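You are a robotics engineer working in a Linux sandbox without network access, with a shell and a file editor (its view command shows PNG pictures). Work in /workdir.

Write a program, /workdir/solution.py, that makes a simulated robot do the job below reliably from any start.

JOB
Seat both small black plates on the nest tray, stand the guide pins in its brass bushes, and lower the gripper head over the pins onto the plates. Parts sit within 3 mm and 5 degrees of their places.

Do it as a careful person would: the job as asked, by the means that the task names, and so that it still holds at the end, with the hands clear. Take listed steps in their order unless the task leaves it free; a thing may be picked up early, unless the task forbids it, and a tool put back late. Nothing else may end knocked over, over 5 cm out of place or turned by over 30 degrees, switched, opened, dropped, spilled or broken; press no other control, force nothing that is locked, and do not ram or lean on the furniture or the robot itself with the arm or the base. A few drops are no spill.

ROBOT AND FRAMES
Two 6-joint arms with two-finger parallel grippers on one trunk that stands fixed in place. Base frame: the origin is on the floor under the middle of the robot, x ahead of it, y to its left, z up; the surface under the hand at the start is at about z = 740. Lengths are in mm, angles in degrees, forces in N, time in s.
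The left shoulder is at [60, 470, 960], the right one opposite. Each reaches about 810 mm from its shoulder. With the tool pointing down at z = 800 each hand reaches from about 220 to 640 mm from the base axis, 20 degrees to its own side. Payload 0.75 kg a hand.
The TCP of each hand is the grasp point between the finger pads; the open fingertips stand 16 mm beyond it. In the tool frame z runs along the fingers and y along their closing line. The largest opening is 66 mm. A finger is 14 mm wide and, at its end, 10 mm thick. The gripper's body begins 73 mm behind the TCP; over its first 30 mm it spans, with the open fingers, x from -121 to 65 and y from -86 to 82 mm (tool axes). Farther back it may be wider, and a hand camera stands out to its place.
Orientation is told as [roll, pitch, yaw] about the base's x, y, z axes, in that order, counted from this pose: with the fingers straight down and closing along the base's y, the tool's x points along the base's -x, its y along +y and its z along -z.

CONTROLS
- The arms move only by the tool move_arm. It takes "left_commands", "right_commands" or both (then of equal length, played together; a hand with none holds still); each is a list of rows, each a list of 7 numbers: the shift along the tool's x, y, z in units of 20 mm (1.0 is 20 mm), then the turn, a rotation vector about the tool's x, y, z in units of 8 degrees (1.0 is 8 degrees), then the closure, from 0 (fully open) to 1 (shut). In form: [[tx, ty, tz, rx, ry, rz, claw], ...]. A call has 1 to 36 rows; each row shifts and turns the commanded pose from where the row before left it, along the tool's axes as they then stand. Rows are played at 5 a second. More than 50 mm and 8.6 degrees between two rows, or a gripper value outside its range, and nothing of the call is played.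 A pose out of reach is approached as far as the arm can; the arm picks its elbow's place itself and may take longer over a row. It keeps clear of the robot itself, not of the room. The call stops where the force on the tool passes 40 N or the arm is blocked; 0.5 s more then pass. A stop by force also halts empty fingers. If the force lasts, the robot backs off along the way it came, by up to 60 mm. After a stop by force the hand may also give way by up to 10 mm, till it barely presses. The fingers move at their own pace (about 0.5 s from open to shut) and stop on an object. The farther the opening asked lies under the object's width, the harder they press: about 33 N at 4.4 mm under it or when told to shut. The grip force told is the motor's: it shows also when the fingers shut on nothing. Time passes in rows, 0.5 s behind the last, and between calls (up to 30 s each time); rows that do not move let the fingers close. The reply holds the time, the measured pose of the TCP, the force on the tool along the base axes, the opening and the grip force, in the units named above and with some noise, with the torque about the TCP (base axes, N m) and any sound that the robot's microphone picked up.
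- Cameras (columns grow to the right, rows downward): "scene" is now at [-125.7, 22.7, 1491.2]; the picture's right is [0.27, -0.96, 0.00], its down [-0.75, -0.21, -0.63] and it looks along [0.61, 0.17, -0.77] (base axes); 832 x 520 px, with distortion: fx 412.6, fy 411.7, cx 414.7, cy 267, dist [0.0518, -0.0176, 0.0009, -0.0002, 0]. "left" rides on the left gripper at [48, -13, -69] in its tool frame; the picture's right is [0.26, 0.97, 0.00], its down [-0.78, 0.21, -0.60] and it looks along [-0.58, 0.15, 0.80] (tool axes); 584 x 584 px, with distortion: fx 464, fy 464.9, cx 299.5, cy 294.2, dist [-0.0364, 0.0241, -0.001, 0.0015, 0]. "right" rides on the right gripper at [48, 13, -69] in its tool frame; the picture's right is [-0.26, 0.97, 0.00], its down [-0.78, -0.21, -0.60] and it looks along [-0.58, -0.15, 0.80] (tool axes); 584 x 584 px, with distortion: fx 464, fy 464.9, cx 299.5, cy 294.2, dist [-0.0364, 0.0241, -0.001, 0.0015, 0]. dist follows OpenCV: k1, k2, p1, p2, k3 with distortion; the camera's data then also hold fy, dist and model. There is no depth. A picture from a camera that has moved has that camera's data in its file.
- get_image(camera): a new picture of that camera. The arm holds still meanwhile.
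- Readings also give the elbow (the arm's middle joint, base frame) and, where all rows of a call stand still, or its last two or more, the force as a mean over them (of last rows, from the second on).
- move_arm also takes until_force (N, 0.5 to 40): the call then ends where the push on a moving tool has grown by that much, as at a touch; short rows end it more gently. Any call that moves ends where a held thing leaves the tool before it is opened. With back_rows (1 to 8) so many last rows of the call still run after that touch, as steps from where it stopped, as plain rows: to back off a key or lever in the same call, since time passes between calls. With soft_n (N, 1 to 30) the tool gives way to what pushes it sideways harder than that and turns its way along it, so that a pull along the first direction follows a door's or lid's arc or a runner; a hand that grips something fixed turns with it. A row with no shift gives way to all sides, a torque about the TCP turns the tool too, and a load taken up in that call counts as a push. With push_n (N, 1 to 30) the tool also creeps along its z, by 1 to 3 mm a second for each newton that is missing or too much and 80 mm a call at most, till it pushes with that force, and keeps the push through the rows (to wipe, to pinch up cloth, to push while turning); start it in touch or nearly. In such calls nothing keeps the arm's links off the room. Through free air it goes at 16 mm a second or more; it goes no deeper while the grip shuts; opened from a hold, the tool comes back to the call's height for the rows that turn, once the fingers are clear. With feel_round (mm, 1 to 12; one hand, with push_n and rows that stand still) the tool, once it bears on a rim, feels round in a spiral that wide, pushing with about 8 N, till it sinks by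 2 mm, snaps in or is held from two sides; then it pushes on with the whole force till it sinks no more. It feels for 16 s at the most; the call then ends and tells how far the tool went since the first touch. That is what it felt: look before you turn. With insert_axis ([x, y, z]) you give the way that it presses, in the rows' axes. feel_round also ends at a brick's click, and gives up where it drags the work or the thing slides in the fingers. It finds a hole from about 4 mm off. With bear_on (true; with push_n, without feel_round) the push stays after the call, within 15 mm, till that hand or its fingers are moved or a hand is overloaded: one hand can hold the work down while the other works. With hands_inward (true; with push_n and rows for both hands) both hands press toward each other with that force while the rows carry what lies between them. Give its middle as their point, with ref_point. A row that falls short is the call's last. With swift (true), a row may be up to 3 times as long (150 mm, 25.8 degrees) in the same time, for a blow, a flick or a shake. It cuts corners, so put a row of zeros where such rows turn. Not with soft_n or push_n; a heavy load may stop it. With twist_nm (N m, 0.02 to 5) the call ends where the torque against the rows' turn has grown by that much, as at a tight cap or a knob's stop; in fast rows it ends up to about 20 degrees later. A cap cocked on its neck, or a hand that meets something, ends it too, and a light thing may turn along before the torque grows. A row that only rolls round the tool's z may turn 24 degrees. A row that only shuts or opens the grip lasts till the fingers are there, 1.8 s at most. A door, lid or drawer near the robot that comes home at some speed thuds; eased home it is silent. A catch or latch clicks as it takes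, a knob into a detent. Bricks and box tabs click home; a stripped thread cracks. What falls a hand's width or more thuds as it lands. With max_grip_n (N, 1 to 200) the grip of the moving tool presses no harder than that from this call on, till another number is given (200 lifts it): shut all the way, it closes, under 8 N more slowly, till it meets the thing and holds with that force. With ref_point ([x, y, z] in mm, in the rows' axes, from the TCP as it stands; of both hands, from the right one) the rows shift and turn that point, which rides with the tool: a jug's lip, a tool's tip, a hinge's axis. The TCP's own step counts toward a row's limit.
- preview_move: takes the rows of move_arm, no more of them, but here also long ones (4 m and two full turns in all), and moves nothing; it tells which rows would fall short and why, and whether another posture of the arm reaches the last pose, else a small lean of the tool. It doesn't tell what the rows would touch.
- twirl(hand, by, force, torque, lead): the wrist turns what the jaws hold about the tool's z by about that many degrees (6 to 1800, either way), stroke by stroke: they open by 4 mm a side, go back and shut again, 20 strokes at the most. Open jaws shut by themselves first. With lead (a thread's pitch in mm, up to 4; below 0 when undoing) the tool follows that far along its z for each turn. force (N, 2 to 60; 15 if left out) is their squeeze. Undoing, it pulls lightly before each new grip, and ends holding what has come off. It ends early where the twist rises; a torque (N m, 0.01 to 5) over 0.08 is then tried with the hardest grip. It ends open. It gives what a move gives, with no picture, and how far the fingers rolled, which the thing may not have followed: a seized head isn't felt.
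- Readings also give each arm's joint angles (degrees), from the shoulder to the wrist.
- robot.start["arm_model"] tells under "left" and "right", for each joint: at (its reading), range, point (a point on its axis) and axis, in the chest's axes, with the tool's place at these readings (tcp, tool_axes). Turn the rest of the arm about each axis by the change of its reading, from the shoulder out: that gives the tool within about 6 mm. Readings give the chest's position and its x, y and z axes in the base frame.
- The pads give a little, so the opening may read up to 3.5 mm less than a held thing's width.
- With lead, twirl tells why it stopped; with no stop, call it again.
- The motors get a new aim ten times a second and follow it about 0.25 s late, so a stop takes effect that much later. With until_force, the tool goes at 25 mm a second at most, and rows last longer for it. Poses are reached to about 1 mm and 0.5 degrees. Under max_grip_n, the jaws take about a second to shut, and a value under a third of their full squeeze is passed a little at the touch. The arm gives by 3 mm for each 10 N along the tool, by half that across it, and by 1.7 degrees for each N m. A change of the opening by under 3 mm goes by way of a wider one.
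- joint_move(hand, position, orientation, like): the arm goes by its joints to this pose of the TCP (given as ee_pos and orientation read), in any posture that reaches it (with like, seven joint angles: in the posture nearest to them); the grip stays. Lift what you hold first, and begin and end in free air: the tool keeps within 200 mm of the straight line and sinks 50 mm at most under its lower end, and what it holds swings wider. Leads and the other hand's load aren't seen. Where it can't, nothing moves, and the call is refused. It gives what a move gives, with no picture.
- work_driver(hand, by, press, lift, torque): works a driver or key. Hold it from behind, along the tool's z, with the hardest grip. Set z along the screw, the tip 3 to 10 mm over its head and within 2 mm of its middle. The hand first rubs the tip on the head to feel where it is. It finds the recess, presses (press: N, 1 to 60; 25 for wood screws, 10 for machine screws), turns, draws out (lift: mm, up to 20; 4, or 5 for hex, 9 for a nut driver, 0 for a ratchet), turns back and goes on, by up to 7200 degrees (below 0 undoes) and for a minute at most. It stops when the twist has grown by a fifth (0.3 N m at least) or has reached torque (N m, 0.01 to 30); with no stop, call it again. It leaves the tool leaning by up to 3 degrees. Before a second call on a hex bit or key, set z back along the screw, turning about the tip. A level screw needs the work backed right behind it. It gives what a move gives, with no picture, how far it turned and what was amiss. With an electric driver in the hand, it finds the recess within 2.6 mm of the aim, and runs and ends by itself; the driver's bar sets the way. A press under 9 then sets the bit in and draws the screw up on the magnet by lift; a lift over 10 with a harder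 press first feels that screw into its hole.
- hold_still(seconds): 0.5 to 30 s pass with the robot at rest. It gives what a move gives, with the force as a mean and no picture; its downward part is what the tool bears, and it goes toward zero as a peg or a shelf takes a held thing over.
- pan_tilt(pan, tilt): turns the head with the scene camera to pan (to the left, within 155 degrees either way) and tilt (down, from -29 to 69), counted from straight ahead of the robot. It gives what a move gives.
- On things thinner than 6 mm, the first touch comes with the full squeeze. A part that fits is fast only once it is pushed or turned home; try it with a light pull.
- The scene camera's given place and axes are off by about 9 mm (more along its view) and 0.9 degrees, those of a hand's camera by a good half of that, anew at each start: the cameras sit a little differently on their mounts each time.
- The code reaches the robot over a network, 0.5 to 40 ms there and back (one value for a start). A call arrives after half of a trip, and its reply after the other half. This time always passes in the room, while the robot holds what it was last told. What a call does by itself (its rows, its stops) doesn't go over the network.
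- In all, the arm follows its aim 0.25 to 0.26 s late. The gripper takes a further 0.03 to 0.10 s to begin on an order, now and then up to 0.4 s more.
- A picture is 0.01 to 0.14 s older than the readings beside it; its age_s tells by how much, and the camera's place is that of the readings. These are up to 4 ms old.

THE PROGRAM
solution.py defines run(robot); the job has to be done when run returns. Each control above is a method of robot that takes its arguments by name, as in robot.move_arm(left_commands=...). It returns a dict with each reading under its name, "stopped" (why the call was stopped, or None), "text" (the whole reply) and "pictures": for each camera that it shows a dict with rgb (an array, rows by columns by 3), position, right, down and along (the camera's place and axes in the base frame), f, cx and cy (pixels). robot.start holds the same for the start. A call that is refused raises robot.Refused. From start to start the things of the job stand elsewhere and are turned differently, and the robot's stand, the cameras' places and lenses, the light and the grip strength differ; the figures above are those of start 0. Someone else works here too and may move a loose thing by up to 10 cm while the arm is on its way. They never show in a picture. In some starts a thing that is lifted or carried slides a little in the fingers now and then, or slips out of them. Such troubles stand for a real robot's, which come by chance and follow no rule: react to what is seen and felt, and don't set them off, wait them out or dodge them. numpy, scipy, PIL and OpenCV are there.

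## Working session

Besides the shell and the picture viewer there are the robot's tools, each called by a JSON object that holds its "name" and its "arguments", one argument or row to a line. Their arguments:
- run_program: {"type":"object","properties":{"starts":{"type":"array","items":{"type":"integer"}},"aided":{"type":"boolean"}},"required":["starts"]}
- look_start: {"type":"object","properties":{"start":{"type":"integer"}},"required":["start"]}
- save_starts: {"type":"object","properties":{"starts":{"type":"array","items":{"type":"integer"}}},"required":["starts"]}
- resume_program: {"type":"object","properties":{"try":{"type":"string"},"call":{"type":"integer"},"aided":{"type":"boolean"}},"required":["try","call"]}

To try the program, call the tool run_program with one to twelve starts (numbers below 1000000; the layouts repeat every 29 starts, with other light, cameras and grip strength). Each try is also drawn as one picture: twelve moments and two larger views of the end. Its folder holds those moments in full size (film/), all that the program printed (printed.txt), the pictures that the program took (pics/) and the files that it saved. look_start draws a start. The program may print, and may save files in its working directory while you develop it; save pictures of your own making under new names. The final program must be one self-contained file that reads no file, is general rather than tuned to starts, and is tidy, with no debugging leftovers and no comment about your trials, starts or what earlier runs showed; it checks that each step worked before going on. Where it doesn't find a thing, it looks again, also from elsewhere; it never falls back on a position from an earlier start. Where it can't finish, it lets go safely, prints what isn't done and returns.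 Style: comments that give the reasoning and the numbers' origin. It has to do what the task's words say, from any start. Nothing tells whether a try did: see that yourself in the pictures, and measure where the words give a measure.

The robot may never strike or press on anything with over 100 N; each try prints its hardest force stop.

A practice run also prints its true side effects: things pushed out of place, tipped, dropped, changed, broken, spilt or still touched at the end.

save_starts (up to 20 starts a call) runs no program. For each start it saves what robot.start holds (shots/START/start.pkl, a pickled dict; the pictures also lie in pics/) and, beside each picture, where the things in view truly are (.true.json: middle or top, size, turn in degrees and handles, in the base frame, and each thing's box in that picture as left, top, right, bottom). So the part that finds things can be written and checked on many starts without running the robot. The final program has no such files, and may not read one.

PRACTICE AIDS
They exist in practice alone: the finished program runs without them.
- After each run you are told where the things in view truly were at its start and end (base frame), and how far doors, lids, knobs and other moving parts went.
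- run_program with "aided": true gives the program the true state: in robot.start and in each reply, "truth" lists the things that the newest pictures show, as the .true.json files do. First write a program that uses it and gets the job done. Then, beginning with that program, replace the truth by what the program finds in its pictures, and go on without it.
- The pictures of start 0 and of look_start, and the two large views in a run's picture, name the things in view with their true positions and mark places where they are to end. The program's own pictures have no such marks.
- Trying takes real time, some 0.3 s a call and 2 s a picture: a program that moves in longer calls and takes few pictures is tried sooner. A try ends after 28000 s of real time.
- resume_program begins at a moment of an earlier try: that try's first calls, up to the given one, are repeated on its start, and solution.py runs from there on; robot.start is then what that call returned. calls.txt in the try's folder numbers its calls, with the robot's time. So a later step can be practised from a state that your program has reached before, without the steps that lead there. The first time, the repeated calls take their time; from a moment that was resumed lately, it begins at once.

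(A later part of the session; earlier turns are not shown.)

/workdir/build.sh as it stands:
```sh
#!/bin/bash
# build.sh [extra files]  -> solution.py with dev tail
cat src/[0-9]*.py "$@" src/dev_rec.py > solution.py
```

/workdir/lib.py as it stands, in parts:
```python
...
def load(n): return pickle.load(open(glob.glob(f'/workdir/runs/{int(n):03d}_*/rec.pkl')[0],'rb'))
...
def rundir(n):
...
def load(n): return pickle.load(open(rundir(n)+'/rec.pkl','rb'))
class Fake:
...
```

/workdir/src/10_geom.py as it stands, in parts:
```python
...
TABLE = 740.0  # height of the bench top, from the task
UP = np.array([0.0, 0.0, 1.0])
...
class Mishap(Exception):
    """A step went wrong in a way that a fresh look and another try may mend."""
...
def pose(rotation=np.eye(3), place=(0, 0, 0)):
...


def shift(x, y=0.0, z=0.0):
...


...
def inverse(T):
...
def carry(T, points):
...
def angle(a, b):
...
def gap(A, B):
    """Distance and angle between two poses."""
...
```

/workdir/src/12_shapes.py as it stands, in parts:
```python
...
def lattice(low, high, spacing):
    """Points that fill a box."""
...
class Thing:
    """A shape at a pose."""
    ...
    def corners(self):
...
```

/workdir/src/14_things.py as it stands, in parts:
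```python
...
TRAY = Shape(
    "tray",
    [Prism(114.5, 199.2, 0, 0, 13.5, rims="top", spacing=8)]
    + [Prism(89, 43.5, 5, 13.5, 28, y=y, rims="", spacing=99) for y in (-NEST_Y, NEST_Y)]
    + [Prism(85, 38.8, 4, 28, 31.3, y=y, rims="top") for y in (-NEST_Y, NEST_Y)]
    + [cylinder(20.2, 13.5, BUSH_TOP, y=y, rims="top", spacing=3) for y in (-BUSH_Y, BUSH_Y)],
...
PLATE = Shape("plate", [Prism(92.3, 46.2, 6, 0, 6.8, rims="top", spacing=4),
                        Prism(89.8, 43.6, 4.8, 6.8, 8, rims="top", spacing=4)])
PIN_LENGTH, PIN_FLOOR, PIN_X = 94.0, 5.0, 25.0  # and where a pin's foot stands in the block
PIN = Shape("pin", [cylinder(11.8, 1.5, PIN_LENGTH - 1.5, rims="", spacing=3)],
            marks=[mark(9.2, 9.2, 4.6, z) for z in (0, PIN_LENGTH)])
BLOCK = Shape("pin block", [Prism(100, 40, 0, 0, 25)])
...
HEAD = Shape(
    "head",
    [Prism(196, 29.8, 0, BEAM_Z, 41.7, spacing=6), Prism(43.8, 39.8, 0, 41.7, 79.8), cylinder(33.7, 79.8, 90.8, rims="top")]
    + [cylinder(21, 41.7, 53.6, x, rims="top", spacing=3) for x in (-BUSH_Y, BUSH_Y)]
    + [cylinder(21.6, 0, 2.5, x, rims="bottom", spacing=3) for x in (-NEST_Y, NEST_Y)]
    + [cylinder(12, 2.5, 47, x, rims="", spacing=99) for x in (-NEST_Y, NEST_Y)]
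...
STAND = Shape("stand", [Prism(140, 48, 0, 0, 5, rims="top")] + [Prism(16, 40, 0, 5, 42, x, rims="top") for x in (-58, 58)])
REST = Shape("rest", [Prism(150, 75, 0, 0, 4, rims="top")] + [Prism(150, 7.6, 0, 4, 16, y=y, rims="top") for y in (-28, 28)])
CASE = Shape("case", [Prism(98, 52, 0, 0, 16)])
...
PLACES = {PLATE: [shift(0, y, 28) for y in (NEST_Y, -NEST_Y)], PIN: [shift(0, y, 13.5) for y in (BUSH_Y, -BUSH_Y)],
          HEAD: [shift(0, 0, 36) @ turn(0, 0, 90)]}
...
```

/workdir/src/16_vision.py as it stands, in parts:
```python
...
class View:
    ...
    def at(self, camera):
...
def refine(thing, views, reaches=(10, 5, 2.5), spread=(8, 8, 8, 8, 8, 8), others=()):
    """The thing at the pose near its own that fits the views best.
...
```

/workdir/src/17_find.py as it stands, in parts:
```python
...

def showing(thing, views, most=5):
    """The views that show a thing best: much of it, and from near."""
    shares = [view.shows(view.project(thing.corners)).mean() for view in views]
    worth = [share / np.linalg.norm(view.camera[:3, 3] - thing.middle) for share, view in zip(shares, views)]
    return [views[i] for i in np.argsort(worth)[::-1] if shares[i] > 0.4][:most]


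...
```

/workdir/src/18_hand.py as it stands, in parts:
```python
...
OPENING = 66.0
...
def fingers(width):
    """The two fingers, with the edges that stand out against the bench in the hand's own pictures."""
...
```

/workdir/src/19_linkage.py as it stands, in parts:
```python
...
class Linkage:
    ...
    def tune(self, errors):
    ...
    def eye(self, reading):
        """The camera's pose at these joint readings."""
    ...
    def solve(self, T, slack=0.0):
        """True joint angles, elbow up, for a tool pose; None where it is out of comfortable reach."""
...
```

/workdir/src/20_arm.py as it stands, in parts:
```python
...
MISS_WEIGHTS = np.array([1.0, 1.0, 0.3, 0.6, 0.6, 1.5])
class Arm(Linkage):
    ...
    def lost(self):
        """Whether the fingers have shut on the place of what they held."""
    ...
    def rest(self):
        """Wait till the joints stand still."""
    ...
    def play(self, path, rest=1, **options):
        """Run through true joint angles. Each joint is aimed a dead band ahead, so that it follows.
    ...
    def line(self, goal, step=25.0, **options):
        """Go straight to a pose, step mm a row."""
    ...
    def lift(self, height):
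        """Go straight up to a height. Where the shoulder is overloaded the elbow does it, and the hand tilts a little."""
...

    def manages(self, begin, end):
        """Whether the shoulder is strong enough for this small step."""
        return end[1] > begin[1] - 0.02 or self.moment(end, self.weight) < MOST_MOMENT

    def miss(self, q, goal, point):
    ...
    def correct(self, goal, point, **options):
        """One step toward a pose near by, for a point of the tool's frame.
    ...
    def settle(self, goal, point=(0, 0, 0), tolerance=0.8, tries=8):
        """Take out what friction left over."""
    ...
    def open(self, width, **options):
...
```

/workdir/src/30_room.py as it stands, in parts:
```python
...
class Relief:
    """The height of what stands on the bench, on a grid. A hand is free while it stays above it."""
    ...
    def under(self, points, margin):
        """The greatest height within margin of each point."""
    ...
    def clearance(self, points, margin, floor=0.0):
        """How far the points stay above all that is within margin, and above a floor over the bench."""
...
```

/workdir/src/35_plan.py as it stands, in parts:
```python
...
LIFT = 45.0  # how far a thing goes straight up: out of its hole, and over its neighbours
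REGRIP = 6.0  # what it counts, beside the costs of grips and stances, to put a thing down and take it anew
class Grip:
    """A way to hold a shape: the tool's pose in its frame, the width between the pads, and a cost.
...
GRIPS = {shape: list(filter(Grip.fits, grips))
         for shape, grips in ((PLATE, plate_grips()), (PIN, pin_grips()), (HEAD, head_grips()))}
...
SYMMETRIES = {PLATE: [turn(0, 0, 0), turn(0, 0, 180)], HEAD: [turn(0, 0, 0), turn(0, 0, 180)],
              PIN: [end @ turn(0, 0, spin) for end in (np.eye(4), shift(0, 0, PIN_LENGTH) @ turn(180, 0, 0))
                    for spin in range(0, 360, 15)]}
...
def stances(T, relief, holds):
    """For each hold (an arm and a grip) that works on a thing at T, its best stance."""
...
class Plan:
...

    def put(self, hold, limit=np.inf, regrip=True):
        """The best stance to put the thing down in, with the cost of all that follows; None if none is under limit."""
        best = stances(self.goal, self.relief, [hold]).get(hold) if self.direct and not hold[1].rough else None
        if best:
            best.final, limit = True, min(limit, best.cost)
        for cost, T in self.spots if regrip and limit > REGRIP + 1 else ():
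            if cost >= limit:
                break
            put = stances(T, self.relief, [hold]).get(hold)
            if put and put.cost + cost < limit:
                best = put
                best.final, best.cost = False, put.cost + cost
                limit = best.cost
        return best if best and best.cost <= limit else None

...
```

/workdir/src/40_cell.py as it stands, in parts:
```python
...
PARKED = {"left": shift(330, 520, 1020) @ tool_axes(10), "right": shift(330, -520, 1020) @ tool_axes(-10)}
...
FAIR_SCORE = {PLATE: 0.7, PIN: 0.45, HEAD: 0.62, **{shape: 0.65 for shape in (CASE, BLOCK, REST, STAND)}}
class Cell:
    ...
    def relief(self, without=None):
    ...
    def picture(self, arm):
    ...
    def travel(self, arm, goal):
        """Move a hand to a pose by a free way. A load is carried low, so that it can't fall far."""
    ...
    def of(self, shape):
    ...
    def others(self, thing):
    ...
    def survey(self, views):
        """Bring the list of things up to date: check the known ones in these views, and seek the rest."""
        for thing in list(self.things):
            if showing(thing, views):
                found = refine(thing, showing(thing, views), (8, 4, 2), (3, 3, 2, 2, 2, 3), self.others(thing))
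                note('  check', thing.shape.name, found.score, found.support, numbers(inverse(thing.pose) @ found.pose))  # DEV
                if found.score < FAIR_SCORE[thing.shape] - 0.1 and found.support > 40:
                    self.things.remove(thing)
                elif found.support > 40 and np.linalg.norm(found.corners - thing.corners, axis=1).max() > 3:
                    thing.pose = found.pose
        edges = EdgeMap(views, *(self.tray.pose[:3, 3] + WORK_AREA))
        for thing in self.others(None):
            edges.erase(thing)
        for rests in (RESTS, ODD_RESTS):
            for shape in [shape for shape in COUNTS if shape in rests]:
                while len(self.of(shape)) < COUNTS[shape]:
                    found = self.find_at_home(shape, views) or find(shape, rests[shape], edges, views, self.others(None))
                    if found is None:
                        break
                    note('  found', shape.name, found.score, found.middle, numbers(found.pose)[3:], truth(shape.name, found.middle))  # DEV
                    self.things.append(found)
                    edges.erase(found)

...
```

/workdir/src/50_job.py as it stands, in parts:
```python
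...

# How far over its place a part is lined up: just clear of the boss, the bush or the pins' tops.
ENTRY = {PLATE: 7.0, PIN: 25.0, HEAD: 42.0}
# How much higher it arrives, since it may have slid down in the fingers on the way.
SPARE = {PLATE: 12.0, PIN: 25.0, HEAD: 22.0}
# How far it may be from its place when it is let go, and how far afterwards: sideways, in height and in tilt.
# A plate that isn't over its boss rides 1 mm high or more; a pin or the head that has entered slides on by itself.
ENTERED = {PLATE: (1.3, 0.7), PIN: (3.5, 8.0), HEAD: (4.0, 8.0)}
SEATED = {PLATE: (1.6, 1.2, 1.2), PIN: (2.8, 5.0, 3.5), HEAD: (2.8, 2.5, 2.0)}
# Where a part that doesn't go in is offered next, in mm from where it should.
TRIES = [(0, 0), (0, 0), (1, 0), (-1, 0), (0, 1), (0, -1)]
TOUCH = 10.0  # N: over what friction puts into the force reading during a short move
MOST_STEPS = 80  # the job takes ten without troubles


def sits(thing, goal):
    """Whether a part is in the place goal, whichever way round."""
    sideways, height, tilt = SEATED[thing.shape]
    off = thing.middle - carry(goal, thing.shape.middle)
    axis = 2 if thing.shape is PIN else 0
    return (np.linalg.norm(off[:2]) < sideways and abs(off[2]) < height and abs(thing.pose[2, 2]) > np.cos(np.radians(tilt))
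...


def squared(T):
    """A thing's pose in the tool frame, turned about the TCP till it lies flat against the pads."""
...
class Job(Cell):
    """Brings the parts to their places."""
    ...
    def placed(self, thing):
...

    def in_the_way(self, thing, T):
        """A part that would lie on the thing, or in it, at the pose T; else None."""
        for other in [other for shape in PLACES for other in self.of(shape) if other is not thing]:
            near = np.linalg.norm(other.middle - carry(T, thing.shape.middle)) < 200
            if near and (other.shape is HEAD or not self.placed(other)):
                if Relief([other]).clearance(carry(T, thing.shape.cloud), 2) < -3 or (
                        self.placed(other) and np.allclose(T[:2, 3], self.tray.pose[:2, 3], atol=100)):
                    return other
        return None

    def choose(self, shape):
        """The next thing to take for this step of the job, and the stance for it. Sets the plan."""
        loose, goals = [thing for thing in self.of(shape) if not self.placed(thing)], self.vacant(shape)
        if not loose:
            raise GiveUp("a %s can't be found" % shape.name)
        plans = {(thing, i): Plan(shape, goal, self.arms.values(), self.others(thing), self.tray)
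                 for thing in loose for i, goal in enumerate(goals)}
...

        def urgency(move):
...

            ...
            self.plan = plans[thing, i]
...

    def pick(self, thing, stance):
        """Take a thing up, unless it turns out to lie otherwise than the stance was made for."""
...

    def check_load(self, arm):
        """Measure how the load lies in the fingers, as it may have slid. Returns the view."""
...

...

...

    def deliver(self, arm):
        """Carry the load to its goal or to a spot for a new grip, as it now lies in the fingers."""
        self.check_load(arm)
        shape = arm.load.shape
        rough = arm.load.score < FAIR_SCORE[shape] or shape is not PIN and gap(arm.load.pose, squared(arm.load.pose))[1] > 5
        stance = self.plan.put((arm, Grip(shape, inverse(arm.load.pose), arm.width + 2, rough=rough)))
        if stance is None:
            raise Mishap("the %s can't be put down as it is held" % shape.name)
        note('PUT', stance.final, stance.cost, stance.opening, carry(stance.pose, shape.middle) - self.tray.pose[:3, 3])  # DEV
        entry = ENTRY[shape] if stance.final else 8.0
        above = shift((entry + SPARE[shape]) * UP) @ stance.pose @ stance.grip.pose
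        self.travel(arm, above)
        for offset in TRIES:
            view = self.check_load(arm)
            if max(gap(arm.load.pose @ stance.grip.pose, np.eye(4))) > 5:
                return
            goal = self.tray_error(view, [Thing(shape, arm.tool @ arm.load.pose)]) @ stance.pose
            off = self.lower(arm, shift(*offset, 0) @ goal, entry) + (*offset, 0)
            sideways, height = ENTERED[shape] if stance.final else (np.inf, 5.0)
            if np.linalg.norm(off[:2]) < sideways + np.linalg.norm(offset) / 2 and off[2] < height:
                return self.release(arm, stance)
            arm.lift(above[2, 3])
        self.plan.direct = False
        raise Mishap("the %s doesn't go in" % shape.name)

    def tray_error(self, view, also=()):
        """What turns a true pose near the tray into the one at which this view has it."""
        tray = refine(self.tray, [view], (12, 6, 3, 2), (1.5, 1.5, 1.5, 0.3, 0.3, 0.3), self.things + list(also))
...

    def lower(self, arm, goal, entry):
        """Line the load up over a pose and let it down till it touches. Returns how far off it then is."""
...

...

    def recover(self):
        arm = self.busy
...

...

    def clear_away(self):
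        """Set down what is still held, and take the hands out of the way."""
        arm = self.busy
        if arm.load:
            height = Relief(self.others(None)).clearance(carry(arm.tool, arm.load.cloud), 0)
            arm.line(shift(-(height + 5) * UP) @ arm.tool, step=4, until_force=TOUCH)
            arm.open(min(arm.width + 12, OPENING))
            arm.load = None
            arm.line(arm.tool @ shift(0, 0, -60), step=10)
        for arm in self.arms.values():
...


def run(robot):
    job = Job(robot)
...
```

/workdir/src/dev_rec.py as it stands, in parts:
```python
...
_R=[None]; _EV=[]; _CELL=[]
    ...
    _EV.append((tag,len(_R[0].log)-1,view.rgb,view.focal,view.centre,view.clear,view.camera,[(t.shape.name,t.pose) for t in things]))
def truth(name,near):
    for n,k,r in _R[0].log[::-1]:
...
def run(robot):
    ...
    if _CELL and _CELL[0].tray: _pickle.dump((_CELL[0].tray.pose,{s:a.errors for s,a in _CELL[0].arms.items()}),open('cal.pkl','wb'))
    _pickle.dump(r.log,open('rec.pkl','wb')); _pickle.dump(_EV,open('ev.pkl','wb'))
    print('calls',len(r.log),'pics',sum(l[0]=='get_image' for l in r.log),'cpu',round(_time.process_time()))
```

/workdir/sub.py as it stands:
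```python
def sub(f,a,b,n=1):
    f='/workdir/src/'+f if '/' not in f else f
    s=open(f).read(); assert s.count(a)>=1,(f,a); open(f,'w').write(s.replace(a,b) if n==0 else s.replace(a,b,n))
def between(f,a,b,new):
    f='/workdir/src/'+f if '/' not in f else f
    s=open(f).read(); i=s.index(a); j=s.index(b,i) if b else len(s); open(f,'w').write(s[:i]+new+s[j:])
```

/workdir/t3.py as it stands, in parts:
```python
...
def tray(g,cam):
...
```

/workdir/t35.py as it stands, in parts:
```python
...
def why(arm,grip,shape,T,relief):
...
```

View /workdir/v/a.png

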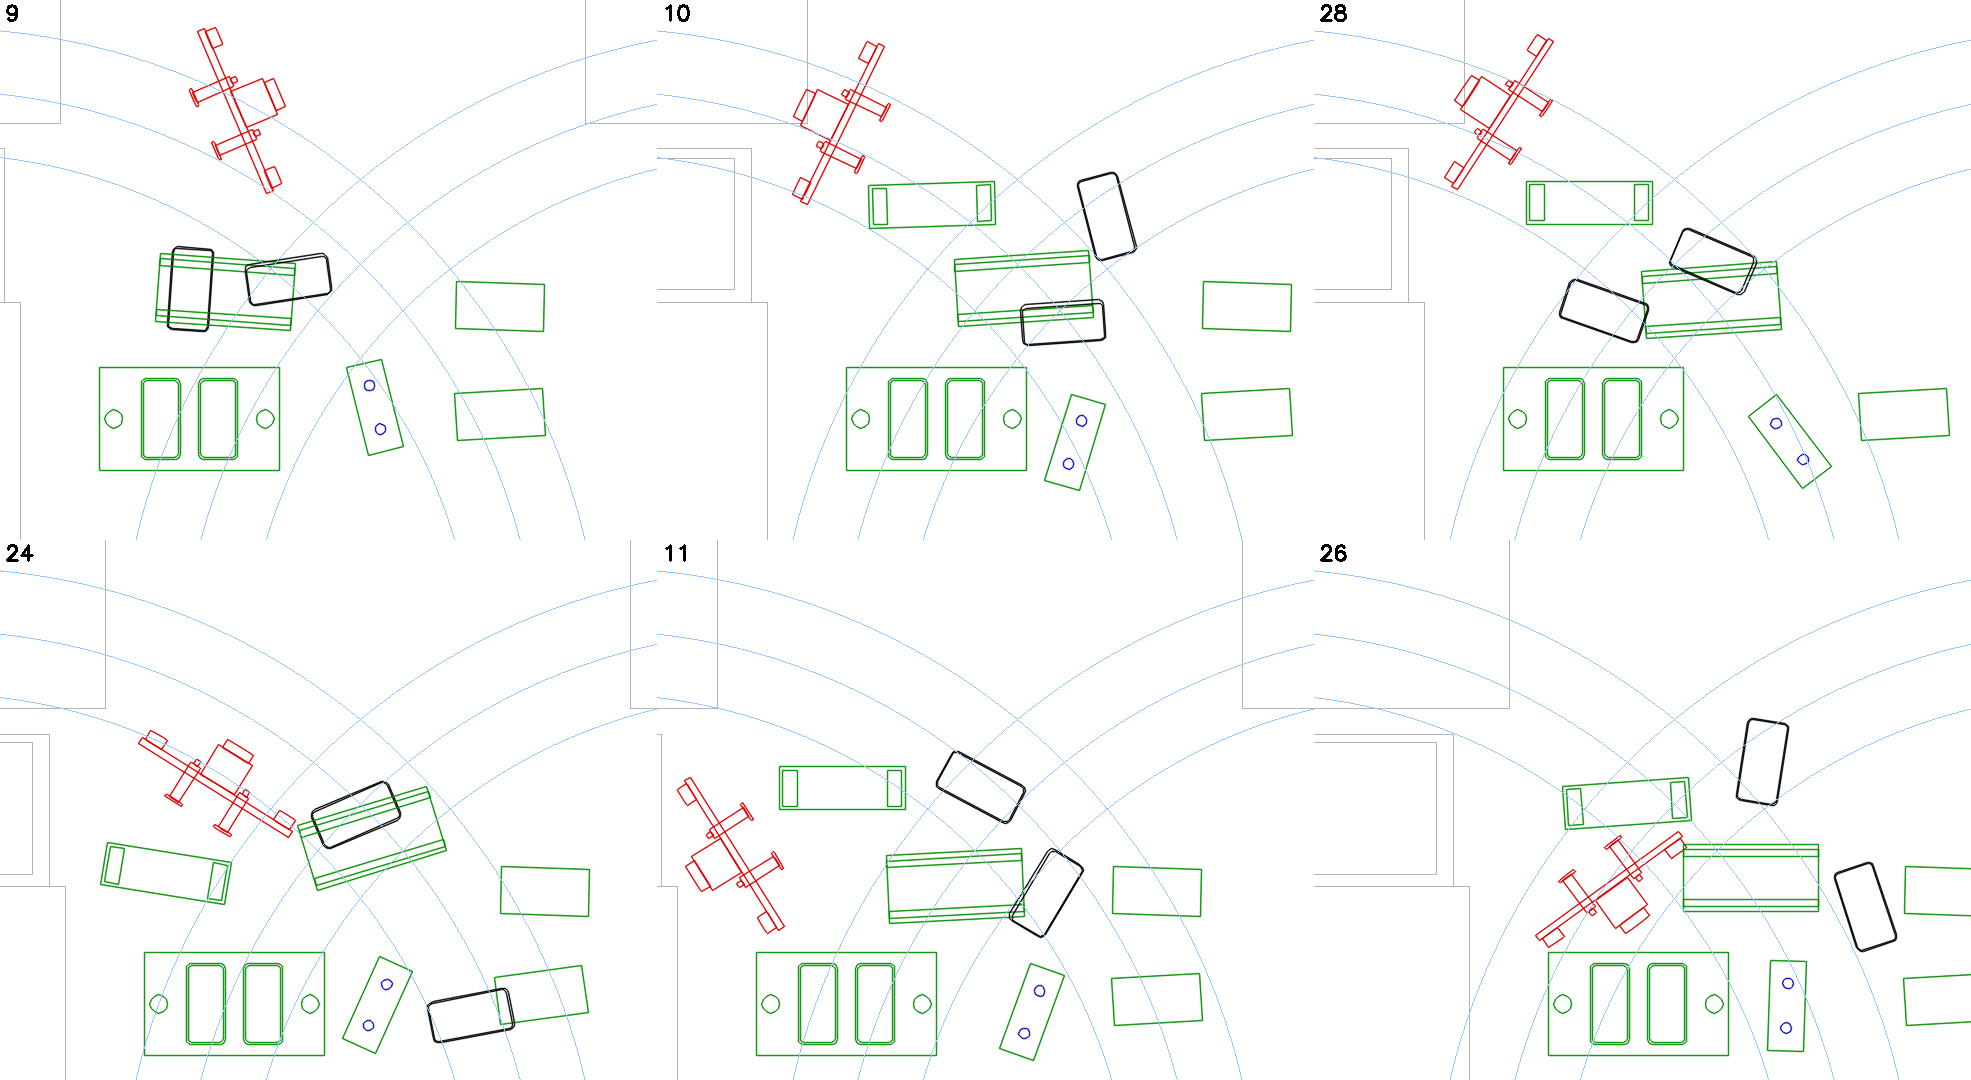

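```bash
cd /workdir && cat > /tmp/e.py <<'E'
from sub import *
# relief: only things count for "in the way"
between('50_job.py','    def in_the_way(','    def choose(','''    def in_the_way(self, thing, T):
        """A part that would lie on the thing, or in it, at the pose T; else None."""
        points = carry(T, thing.shape.cloud)
        for other in [other for shape in PLACES for other in self.of(shape) if other is not thing]:
            if not self.placed(other):
                top = Relief([other]).under(points, 0)
                if (top > np.maximum(points[:, 2].max() + 3, TABLE + 1)).any() or (
                        T is not thing.pose and (top > np.maximum(points[:, 2] + 3, TABLE + 1)).any()):
                    return other
            elif other.shape is HEAD and np.linalg.norm(points.mean(0) - self.tray.middle) < 110:
                return other
        return None

''')
sub('17_find.py','''def showing(''','''def grounded(thing):
    """The thing, raised if its fit has sunk it into the bench."""
    thing.pose = shift(0, 0, max(TABLE - thing.corners[:, 2].min(), 0)) @ thing.pose
    return thing


def showing(''')
sub('40_cell.py',"                    thing.pose = found.pose","                    thing.pose = grounded(found).pose")
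sub('40_cell.py',"self.things.append(found)","self.things.append(grounded(found))")
sub('50_job.py','''        plans = {(thing, i)''','''        snap(self)  # DEV
        plans = {(thing, i)''')
sub('dev_rec.py','def truth(','''_SN=[]
def snap(c): _SN.append((len(_R[0].log)-1,c.tray.pose,[(t.shape.name,t.pose) for t in c.things]))
def truth(''')
sub('dev_rec.py',"_pickle.dump(_EV,open('ev.pkl','wb'))","_pickle.dump(_EV,open('ev.pkl','wb')); _pickle.dump(_SN,open('snap.pkl','wb'))")
E
python /tmp/e.py; cat t35.py; cat >> lib.py <<'E'
SHAPES={s.name:s for s in (TRAY,PLATE,PIN,HEAD,BLOCK,CASE,REST,STAND)}
def state(n,call):
    "job as it was at the last snapshot up to a call"
    L=load(n); job=Job(Fake(L[0][2])); tp,A=pickle.load(open(rundir(n)+'/cal.pkl','rb'))
    for s,a in job.arms.items(): a.tune(A[s])
    c,tp,TH=[s for s in pickle.load(open(rundir(n)+'/snap.pkl','rb')) if s[0]<=call][-1]
    job.tray=Thing(TRAY,tp); job.things=[Thing(SHAPES[k],T) for k,T in TH]; return job
def note(*a):
    if os.environ.get('V'): print(*a)
def keep(*a): pass
def snap(*a): pass
def truth(*a): pass
E
cat > t39.py <<'E'
from t35 import *
from collections import Counter
cell,V,tr=survey('23.0'); V=V[:21]; cell.survey(V)
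for t in cell.of(PLATE):
    print(t.middle, angle(t.pose[:3,2],UP), t.corners[:,2].min())
    R=cell.relief(t)
    for arm in cell.arms.values(): print(arm.side,Counter(why(arm,g,PLATE,t.pose@m,R) for g in GRIPS[PLATE] for m in SYMMETRIES[PLATE]))
E
python t39.py
```

```text
# why stances fail: t35.py layout shape idx
from t32 import *
from collections import Counter
def why(arm,grip,shape,T,relief):
    tool=T@grip.pose
    if tool[2,2]>-.3: return 'flat'
    path=[]
    for i,at in enumerate((tool, tool @ shift(0, 0, -grip.approach), shift(LIFT * UP) @ tool, shift(1.5 * LIFT * UP) @ tool)):
        path.append(arm.solve(at))
        if path[-1] is None: return 'reach%d'%i
        if np.abs(path[-1] - path[0]).max() > 50: return 'swing'
    body = min(relief.clearance(arm_points(arm, q, HAND_POINTS), 8) for q in path[:2])
    if body<5: return 'body%d'%grip.width
    return ('ok' if stance(arm,grip,T,relief) else 'fingers')+'%d'%grip.width
if __name__=='__main__':
  arms=[Linkage(s) for s in SHOULDER]
  for a in sys.argv[1:]:
    s,n,i=a.split('.'); tray,TH=world(int(s)); S={'p':PLATE,'i':PIN,'h':HEAD}[n]; t=[t for t in TH if t.shape is S][int(i)]
    R=Relief([o for o in TH+[tray] if o is not t],furniture(tray)); print(a,t.middle,numbers(t.pose)[3:],'tray',tray.middle)
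    for arm in arms:
        print('  ',arm.side,'d=%.0f'%np.linalg.norm((t.middle-SHOULDER[arm.side])[:2]),'pick',dict(Counter(why(arm,g,S,t.pose@m,R) for g in GRIPS[S] for m in SYMMETRIES[S])),'put',dict(Counter(why(arm,g,S,tray.pose@PLACES[S][int(i)]@m,R) for g in GRIPS[S] for m in SYMMETRIES[S])))
        P=stances(t.pose,R,[(arm,g) for g in GRIPS[S]]); print('     ',[desc(x) for x in sorted(P.values(),key=lambda x:x.cost+x.grip.cost)[:4]])
{'plate': 377, 'pin': 29, 'head': 175}
[567.21  60.98 744.27] 0.5754057264404125 740.0
left Counter({'reach0': 483, 'ok48': 46, 'ok46': 44, 'body52': 32, 'body48': 31, 'ok52': 24, 'fingers46': 21, 'body46': 19, 'fingers52': 15, 'body57': 13, 'fingers57': 11, 'ok57': 6, 'fingers48': 4, 'reach3': 2, 'reach1': 2, 'reach2': 1})
right Counter({'reach0': 754})
[ 348.05 -114.77  752.63] 22.420729136273888 740.0
left Counter({'reach0': 490, 'body46': 75, 'body48': 75, 'body52': 55, 'body57': 20, 'fingers57': 7, 'fingers52': 7, 'fingers48': 6, 'fingers46': 5, 'reach2': 4, 'reach3': 4, 'ok46': 3, 'reach1': 3})
right Counter({'reach0': 144, 'fingers46': 102, 'reach1': 76, 'fingers48': 70, 'fingers52': 67, 'body52': 60, 'ok46': 55, 'fingers57': 49, 'body46': 46, 'body57': 44, 'body48': 41})
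```

```bash
cd /workdir && cat > /tmp/e.py <<'E'
from sub import *
sub('20_arm.py','''    def manages(''','''    def withdraw(self, distance):
        """Back away along the fingers; where the reach ends, straight up."""
        here = self.tool
        way = (self.solve(here @ shift(0, 0, -back), slack=8) for back in np.arange(distance, 0, -10)[::-1])
        self.play(list(itertools.takewhile(lambda q: q is not None, way)) or [self.q])
        self.lift(here[2, 3] - distance * here[2, 2] - 5)

    def manages(''')
between('50_job.py','# How far over its place','def sits(','''# How far over its place a part is lined up: just clear of the boss, the bush or the pins' tops.
# The head has 3 mm of play on the pins, so it is lined up once more before it lands.
ENTRY = {PLATE: (7.0,), PIN: (25.0,), HEAD: (42.0, 6.0)}
# How much higher it arrives, since it may have slid down in the fingers on the way.
SPARE = {PLATE: 12.0, PIN: 25.0, HEAD: 22.0}
# How far it may be from its place when it is let go, and how far afterwards: sideways, in height and in tilt.
# A plate that isn't over its boss rides 1 mm high or more; a pin or the head that has entered slides on by itself.
ENTERED = {PLATE: (1.3, 0.7), PIN: (3.5, 8.0), HEAD: (2.0, 4.0)}
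SEATED = {PLATE: (1.6, 1.2, 1.2), PIN: (2.8, 5.0, 3.5), HEAD: (2.4, 2.5, 2.0)}
# Where a part that doesn't go in is offered next, in mm from where it should.
TRIES = [(0, 0), (0, 0), (1, 0), (-1, 0), (0, 1), (0, -1)]
TOUCH = 10.0  # N: over what friction puts into the force reading during a short move
MOST_STEPS = 60  # the job takes ten without troubles


''')
between('50_job.py','    def pick(','    def check_load(','''    def sight(self, arm, thing, T):
        """The thing as the hand sees it near the pose T. That also makes up for the arm's error in this posture."""
        view = self.picture(arm)
        seen = refine(Thing(thing.shape, T), [view], (16, 8, 4, 2), (3, 3, 1.5, 1.5, 1.5, 3), self.others(thing))
        keep('hover', view, [seen]); note('hover', thing.shape.name, seen.score, seen.support, 'moved', seen.middle - carry(T, thing.shape.middle), truth(thing.shape.name, seen.middle))  # DEV
        if seen.score < FAIR_SCORE[thing.shape]:
            raise Mishap("the %s is no longer where it was" % thing.shape.name)
        return seen

    def pick(self, thing, stance):
        """Take a thing up, unless it turns out to lie otherwise than the stance was made for."""
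        arm, grip, shape = stance.arm, stance.grip, thing.shape
        self.busy = arm
        arm.open(stance.opening)
        self.travel(arm, stance.pose @ grip.pose @ shift(0, 0, -grip.approach))
        seen = self.sight(arm, thing, stance.pose)
        tool = seen.pose @ grip.pose
        if gap(tool, stance.pose @ grip.pose)[0] > 6:
            thing.pose = grounded(seen).pose
            return
        near = tool @ shift(0, 0, -grip.overlap)
        arm.line(near)
        arm.settle(near, tolerance=1.2, tries=4)
        free = arm.line(tool, step=5, until_force=TOUCH)
        if free and (arm.tool[2, 3] > tool[2, 3] + 1 or np.linalg.norm(arm.miss(arm.q, tool, (0, 0, 0))) > 1.5):
            arm.correct(tool, (0, 0, 0), until_force=TOUCH)
        note('down', arm.miss(arm.q, tool, (0, 0, 0)) / MISS_WEIGHTS, arm.force)  # DEV
        try:
            seen = self.sight(arm, thing, seen.pose)  # someone may have moved it meanwhile
            off = arm.tool[:3, 3] - (seen.pose @ grip.pose)[:3, 3]
            if np.linalg.norm(off) < 7 and off[2] < 3.5:
                arm.open(0)
            note('shut', arm.width, off, arm.force)  # DEV
            if not grip.width - (12 if grip.rough else 4) < arm.width < grip.width + 2.5 or arm.width < 5:
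                raise Mishap("the fingers didn't get hold of the %s" % shape.name)
        except Mishap:
            arm.open(stance.opening)
            arm.withdraw(grip.approach)
            raise
        self.things.remove(thing)
        arm.load, arm.holding = Thing(shape, inverse(arm.tool) @ seen.pose), arm.width
        arm.load.pose[1, 3] -= (arm.load.pose @ grip.pose)[1, 3]  # the pads have brought it to their middle
        arm.lift(arm.tool[2, 3] + LIFT)

''')
between('50_job.py','    def deliver(','    def tray_error(','''    def deliver(self, arm):
        """Carry the load to its goal or to a spot for a new grip, as it now lies in the fingers."""
        self.check_load(arm)
        shape = arm.load.shape
        rough = arm.load.score < FAIR_SCORE[shape] or shape is not PIN and gap(arm.load.pose, squared(arm.load.pose))[1] > 5
        stance = self.plan.put((arm, Grip(shape, inverse(arm.load.pose), arm.width + 2, rough=rough)), drops=(0, 4))
        if stance is None:
            self.set_down(arm)
            raise Mishap("the %s couldn't be brought to its place as it was held" % shape.name)
        note('PUT', stance.final, stance.cost, stance.opening, carry(stance.pose, shape.middle) - self.tray.pose[:3, 3])  # DEV
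        heights = ENTRY[shape] if stance.final else (8.0,)
        above = shift((heights[0] + SPARE[shape]) * UP) @ stance.pose @ stance.grip.pose
        self.travel(arm, above)
        for offset in TRIES:
            view = self.check_load(arm)
            if max(gap(arm.load.pose @ stance.grip.pose, np.eye(4))) > 5:
                return
            goal = self.tray_error(view, [Thing(shape, arm.tool @ arm.load.pose)]) @ stance.pose
            off = self.lower(arm, shift(*offset, 0) @ goal, heights) + (*offset, 0)
            sideways, height = ENTERED[shape] if stance.final else (np.inf, 8.0)
            if np.linalg.norm(off[:2]) < sideways + np.linalg.norm(offset) / 2 and off[2] < height:
                return self.release(arm, stance)
            arm.lift(above[2, 3])
        self.plan.direct = False
        raise Mishap("the %s doesn't go in" % shape.name)

''')
between('50_job.py','    def lower(','    def recover(','''    def lower(self, arm, goal, heights):
        """Let the load down till it touches, lining it up over a pose at these heights. Returns how far off it ends."""
        point = arm.load.pose[:3, 3] if arm.load.shape is not PIN else min(
            carry(arm.load.pose, [(0, 0, 0), (0, 0, PIN_LENGTH)]), key=lambda end: carry(arm.tool, end)[2])
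        tool = goal @ inverse(arm.load.pose)
        arm.line(shift(heights[0] * UP) @ tool, step=10)
        for height, then in zip(heights, heights[1:] + (-3.0,)):
            arm.settle(shift(height * UP) @ tool, point)
            note('near', arm.miss(arm.q, tool, point) / MISS_WEIGHTS, arm.force)  # DEV
            for _ in range(3):  # friction too can stop it, so it has landed only when it sinks no further
                arm.line(shift(then * UP) @ tool, step=4, until_force=TOUCH)
                off = carry(arm.tool, point) - carry(tool, point)
                note('down', arm.miss(arm.q, tool, point) / MISS_WEIGHTS, arm.force)  # DEV
                if off[2] < then + 3.5 or height - off[2] < 1 or arm.lost():
                    break
                height = off[2]
            if off[2] > then + 6:
                break
        return off

    def release(self, arm, stance):
        """Let go, back away, and see where the thing has come to rest."""
        shape = arm.load.shape
        arm.open(stance.opening)
        arm.load = None
        self.things.append(Thing(shape, stance.pose))
        arm.withdraw(stance.grip.approach)
        view = self.picture(arm)
        thing, view = self.things[-1], view.at(inverse(self.tray_error(view)) @ view.camera)
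        seen = refine(thing, [view], (16, 8, 4, 2), (2, 2, 3, 1.5, 1.5, 3), self.others(thing))
        keep('after', view, [seen]); note('after', seen.score, seen.support, seen.middle - thing.middle, 'tilt', angle(seen.pose[:3, 2], stance.pose[:3, 2]), sits(seen, stance.pose), truth(shape.name, seen.middle))  # DEV
        if not (stance.final and sits(seen, stance.pose)):
            thing.pose = grounded(seen).pose
        if seen.score < FAIR_SCORE[shape]:
            raise Mishap("the %s isn't where it was put" % shape.name)

    def set_down(self, arm):
        """Put the load down just as it is held: on the nearest free part of the bench, or else where it is."""
        relief = self.relief()
        low = shift(0, 0, TABLE - carry(arm.tool, arm.cloud)[:, 2].min()) @ arm.tool
        spots = [shift(*(spot - low[:3, 3])[:2]) @ low for spot in self.tray.middle + lattice((-30, -260, 0), (260, 160, 0), 20)]
        for T in sorted(spots, key=lambda T: gap(T, low)[0]):
            if relief.clearance(carry(T, arm.cloud), 20) > -0.5 and all(arm.solve(shift(z * UP) @ T) is not None for z in (0, 30)):
                self.travel(arm, shift(30 * UP) @ T)
                break
        height = relief.clearance(carry(arm.tool, arm.cloud), 0)
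        arm.line(shift(-(height + 4) * UP) @ arm.tool, step=4, until_force=TOUCH)
        arm.open(min(arm.width + 16, OPENING))
        arm.load = None
        arm.withdraw(60)

''')
between('50_job.py','    def clear_away(','def run(','''    def clear_away(self):
        """Set down what is still held, and take the hands out of the way."""
        if self.busy.load:
            self.set_down(self.busy)
        for arm in self.arms.values():
            self.travel(arm, PARKED[arm.side])


''')
between('35_plan.py','    def put(','    def pick(','''    def put(self, hold, limit=np.inf, regrip=True, drops=(0,)):
        """The best stance to put the thing down in, with the cost of all that follows; None if none is under limit.

        Where the fingertips would meet the bench first, it may be let go from a small height.
        """
        best = stances(self.goal, self.relief, [hold]).get(hold) if self.direct and not hold[1].rough else None
        if best:
            best.final, limit = True, min(limit, best.cost)
        for (cost, T), drop in itertools.product(self.spots if regrip and limit > REGRIP + 1 else (), drops):
            if cost >= limit:
                break
            put = stances(shift(drop * UP) @ T, self.relief, [hold]).get(hold)
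            if put and put.cost + cost + drop / 2 < limit:
                best, limit = put, put.cost + cost + drop / 2
                best.final, best.cost, best.pose = False, limit, shift(-drop * UP) @ put.pose
        return best if best and best.cost <= limit else None

''')
E
python /tmp/e.py && ./build.sh && python -c "import solution" && cat > lg.sh <<'E'
#!/bin/bash
# lg.sh run.start [pattern to keep]
d=$(printf "runs/%03d_start%s" ${1%.*} ${1#*.})
if [ -n "$2" ]; then grep -E "$2" $d/log.txt | cut -c1-${W:-170}; else grep -v "check\|home?\|found\|STOPPED\|tray" $d/log.txt | cut -c1-${W:-170}; fi
E
chmod +x lg.sh
```

```text
(no output)
```

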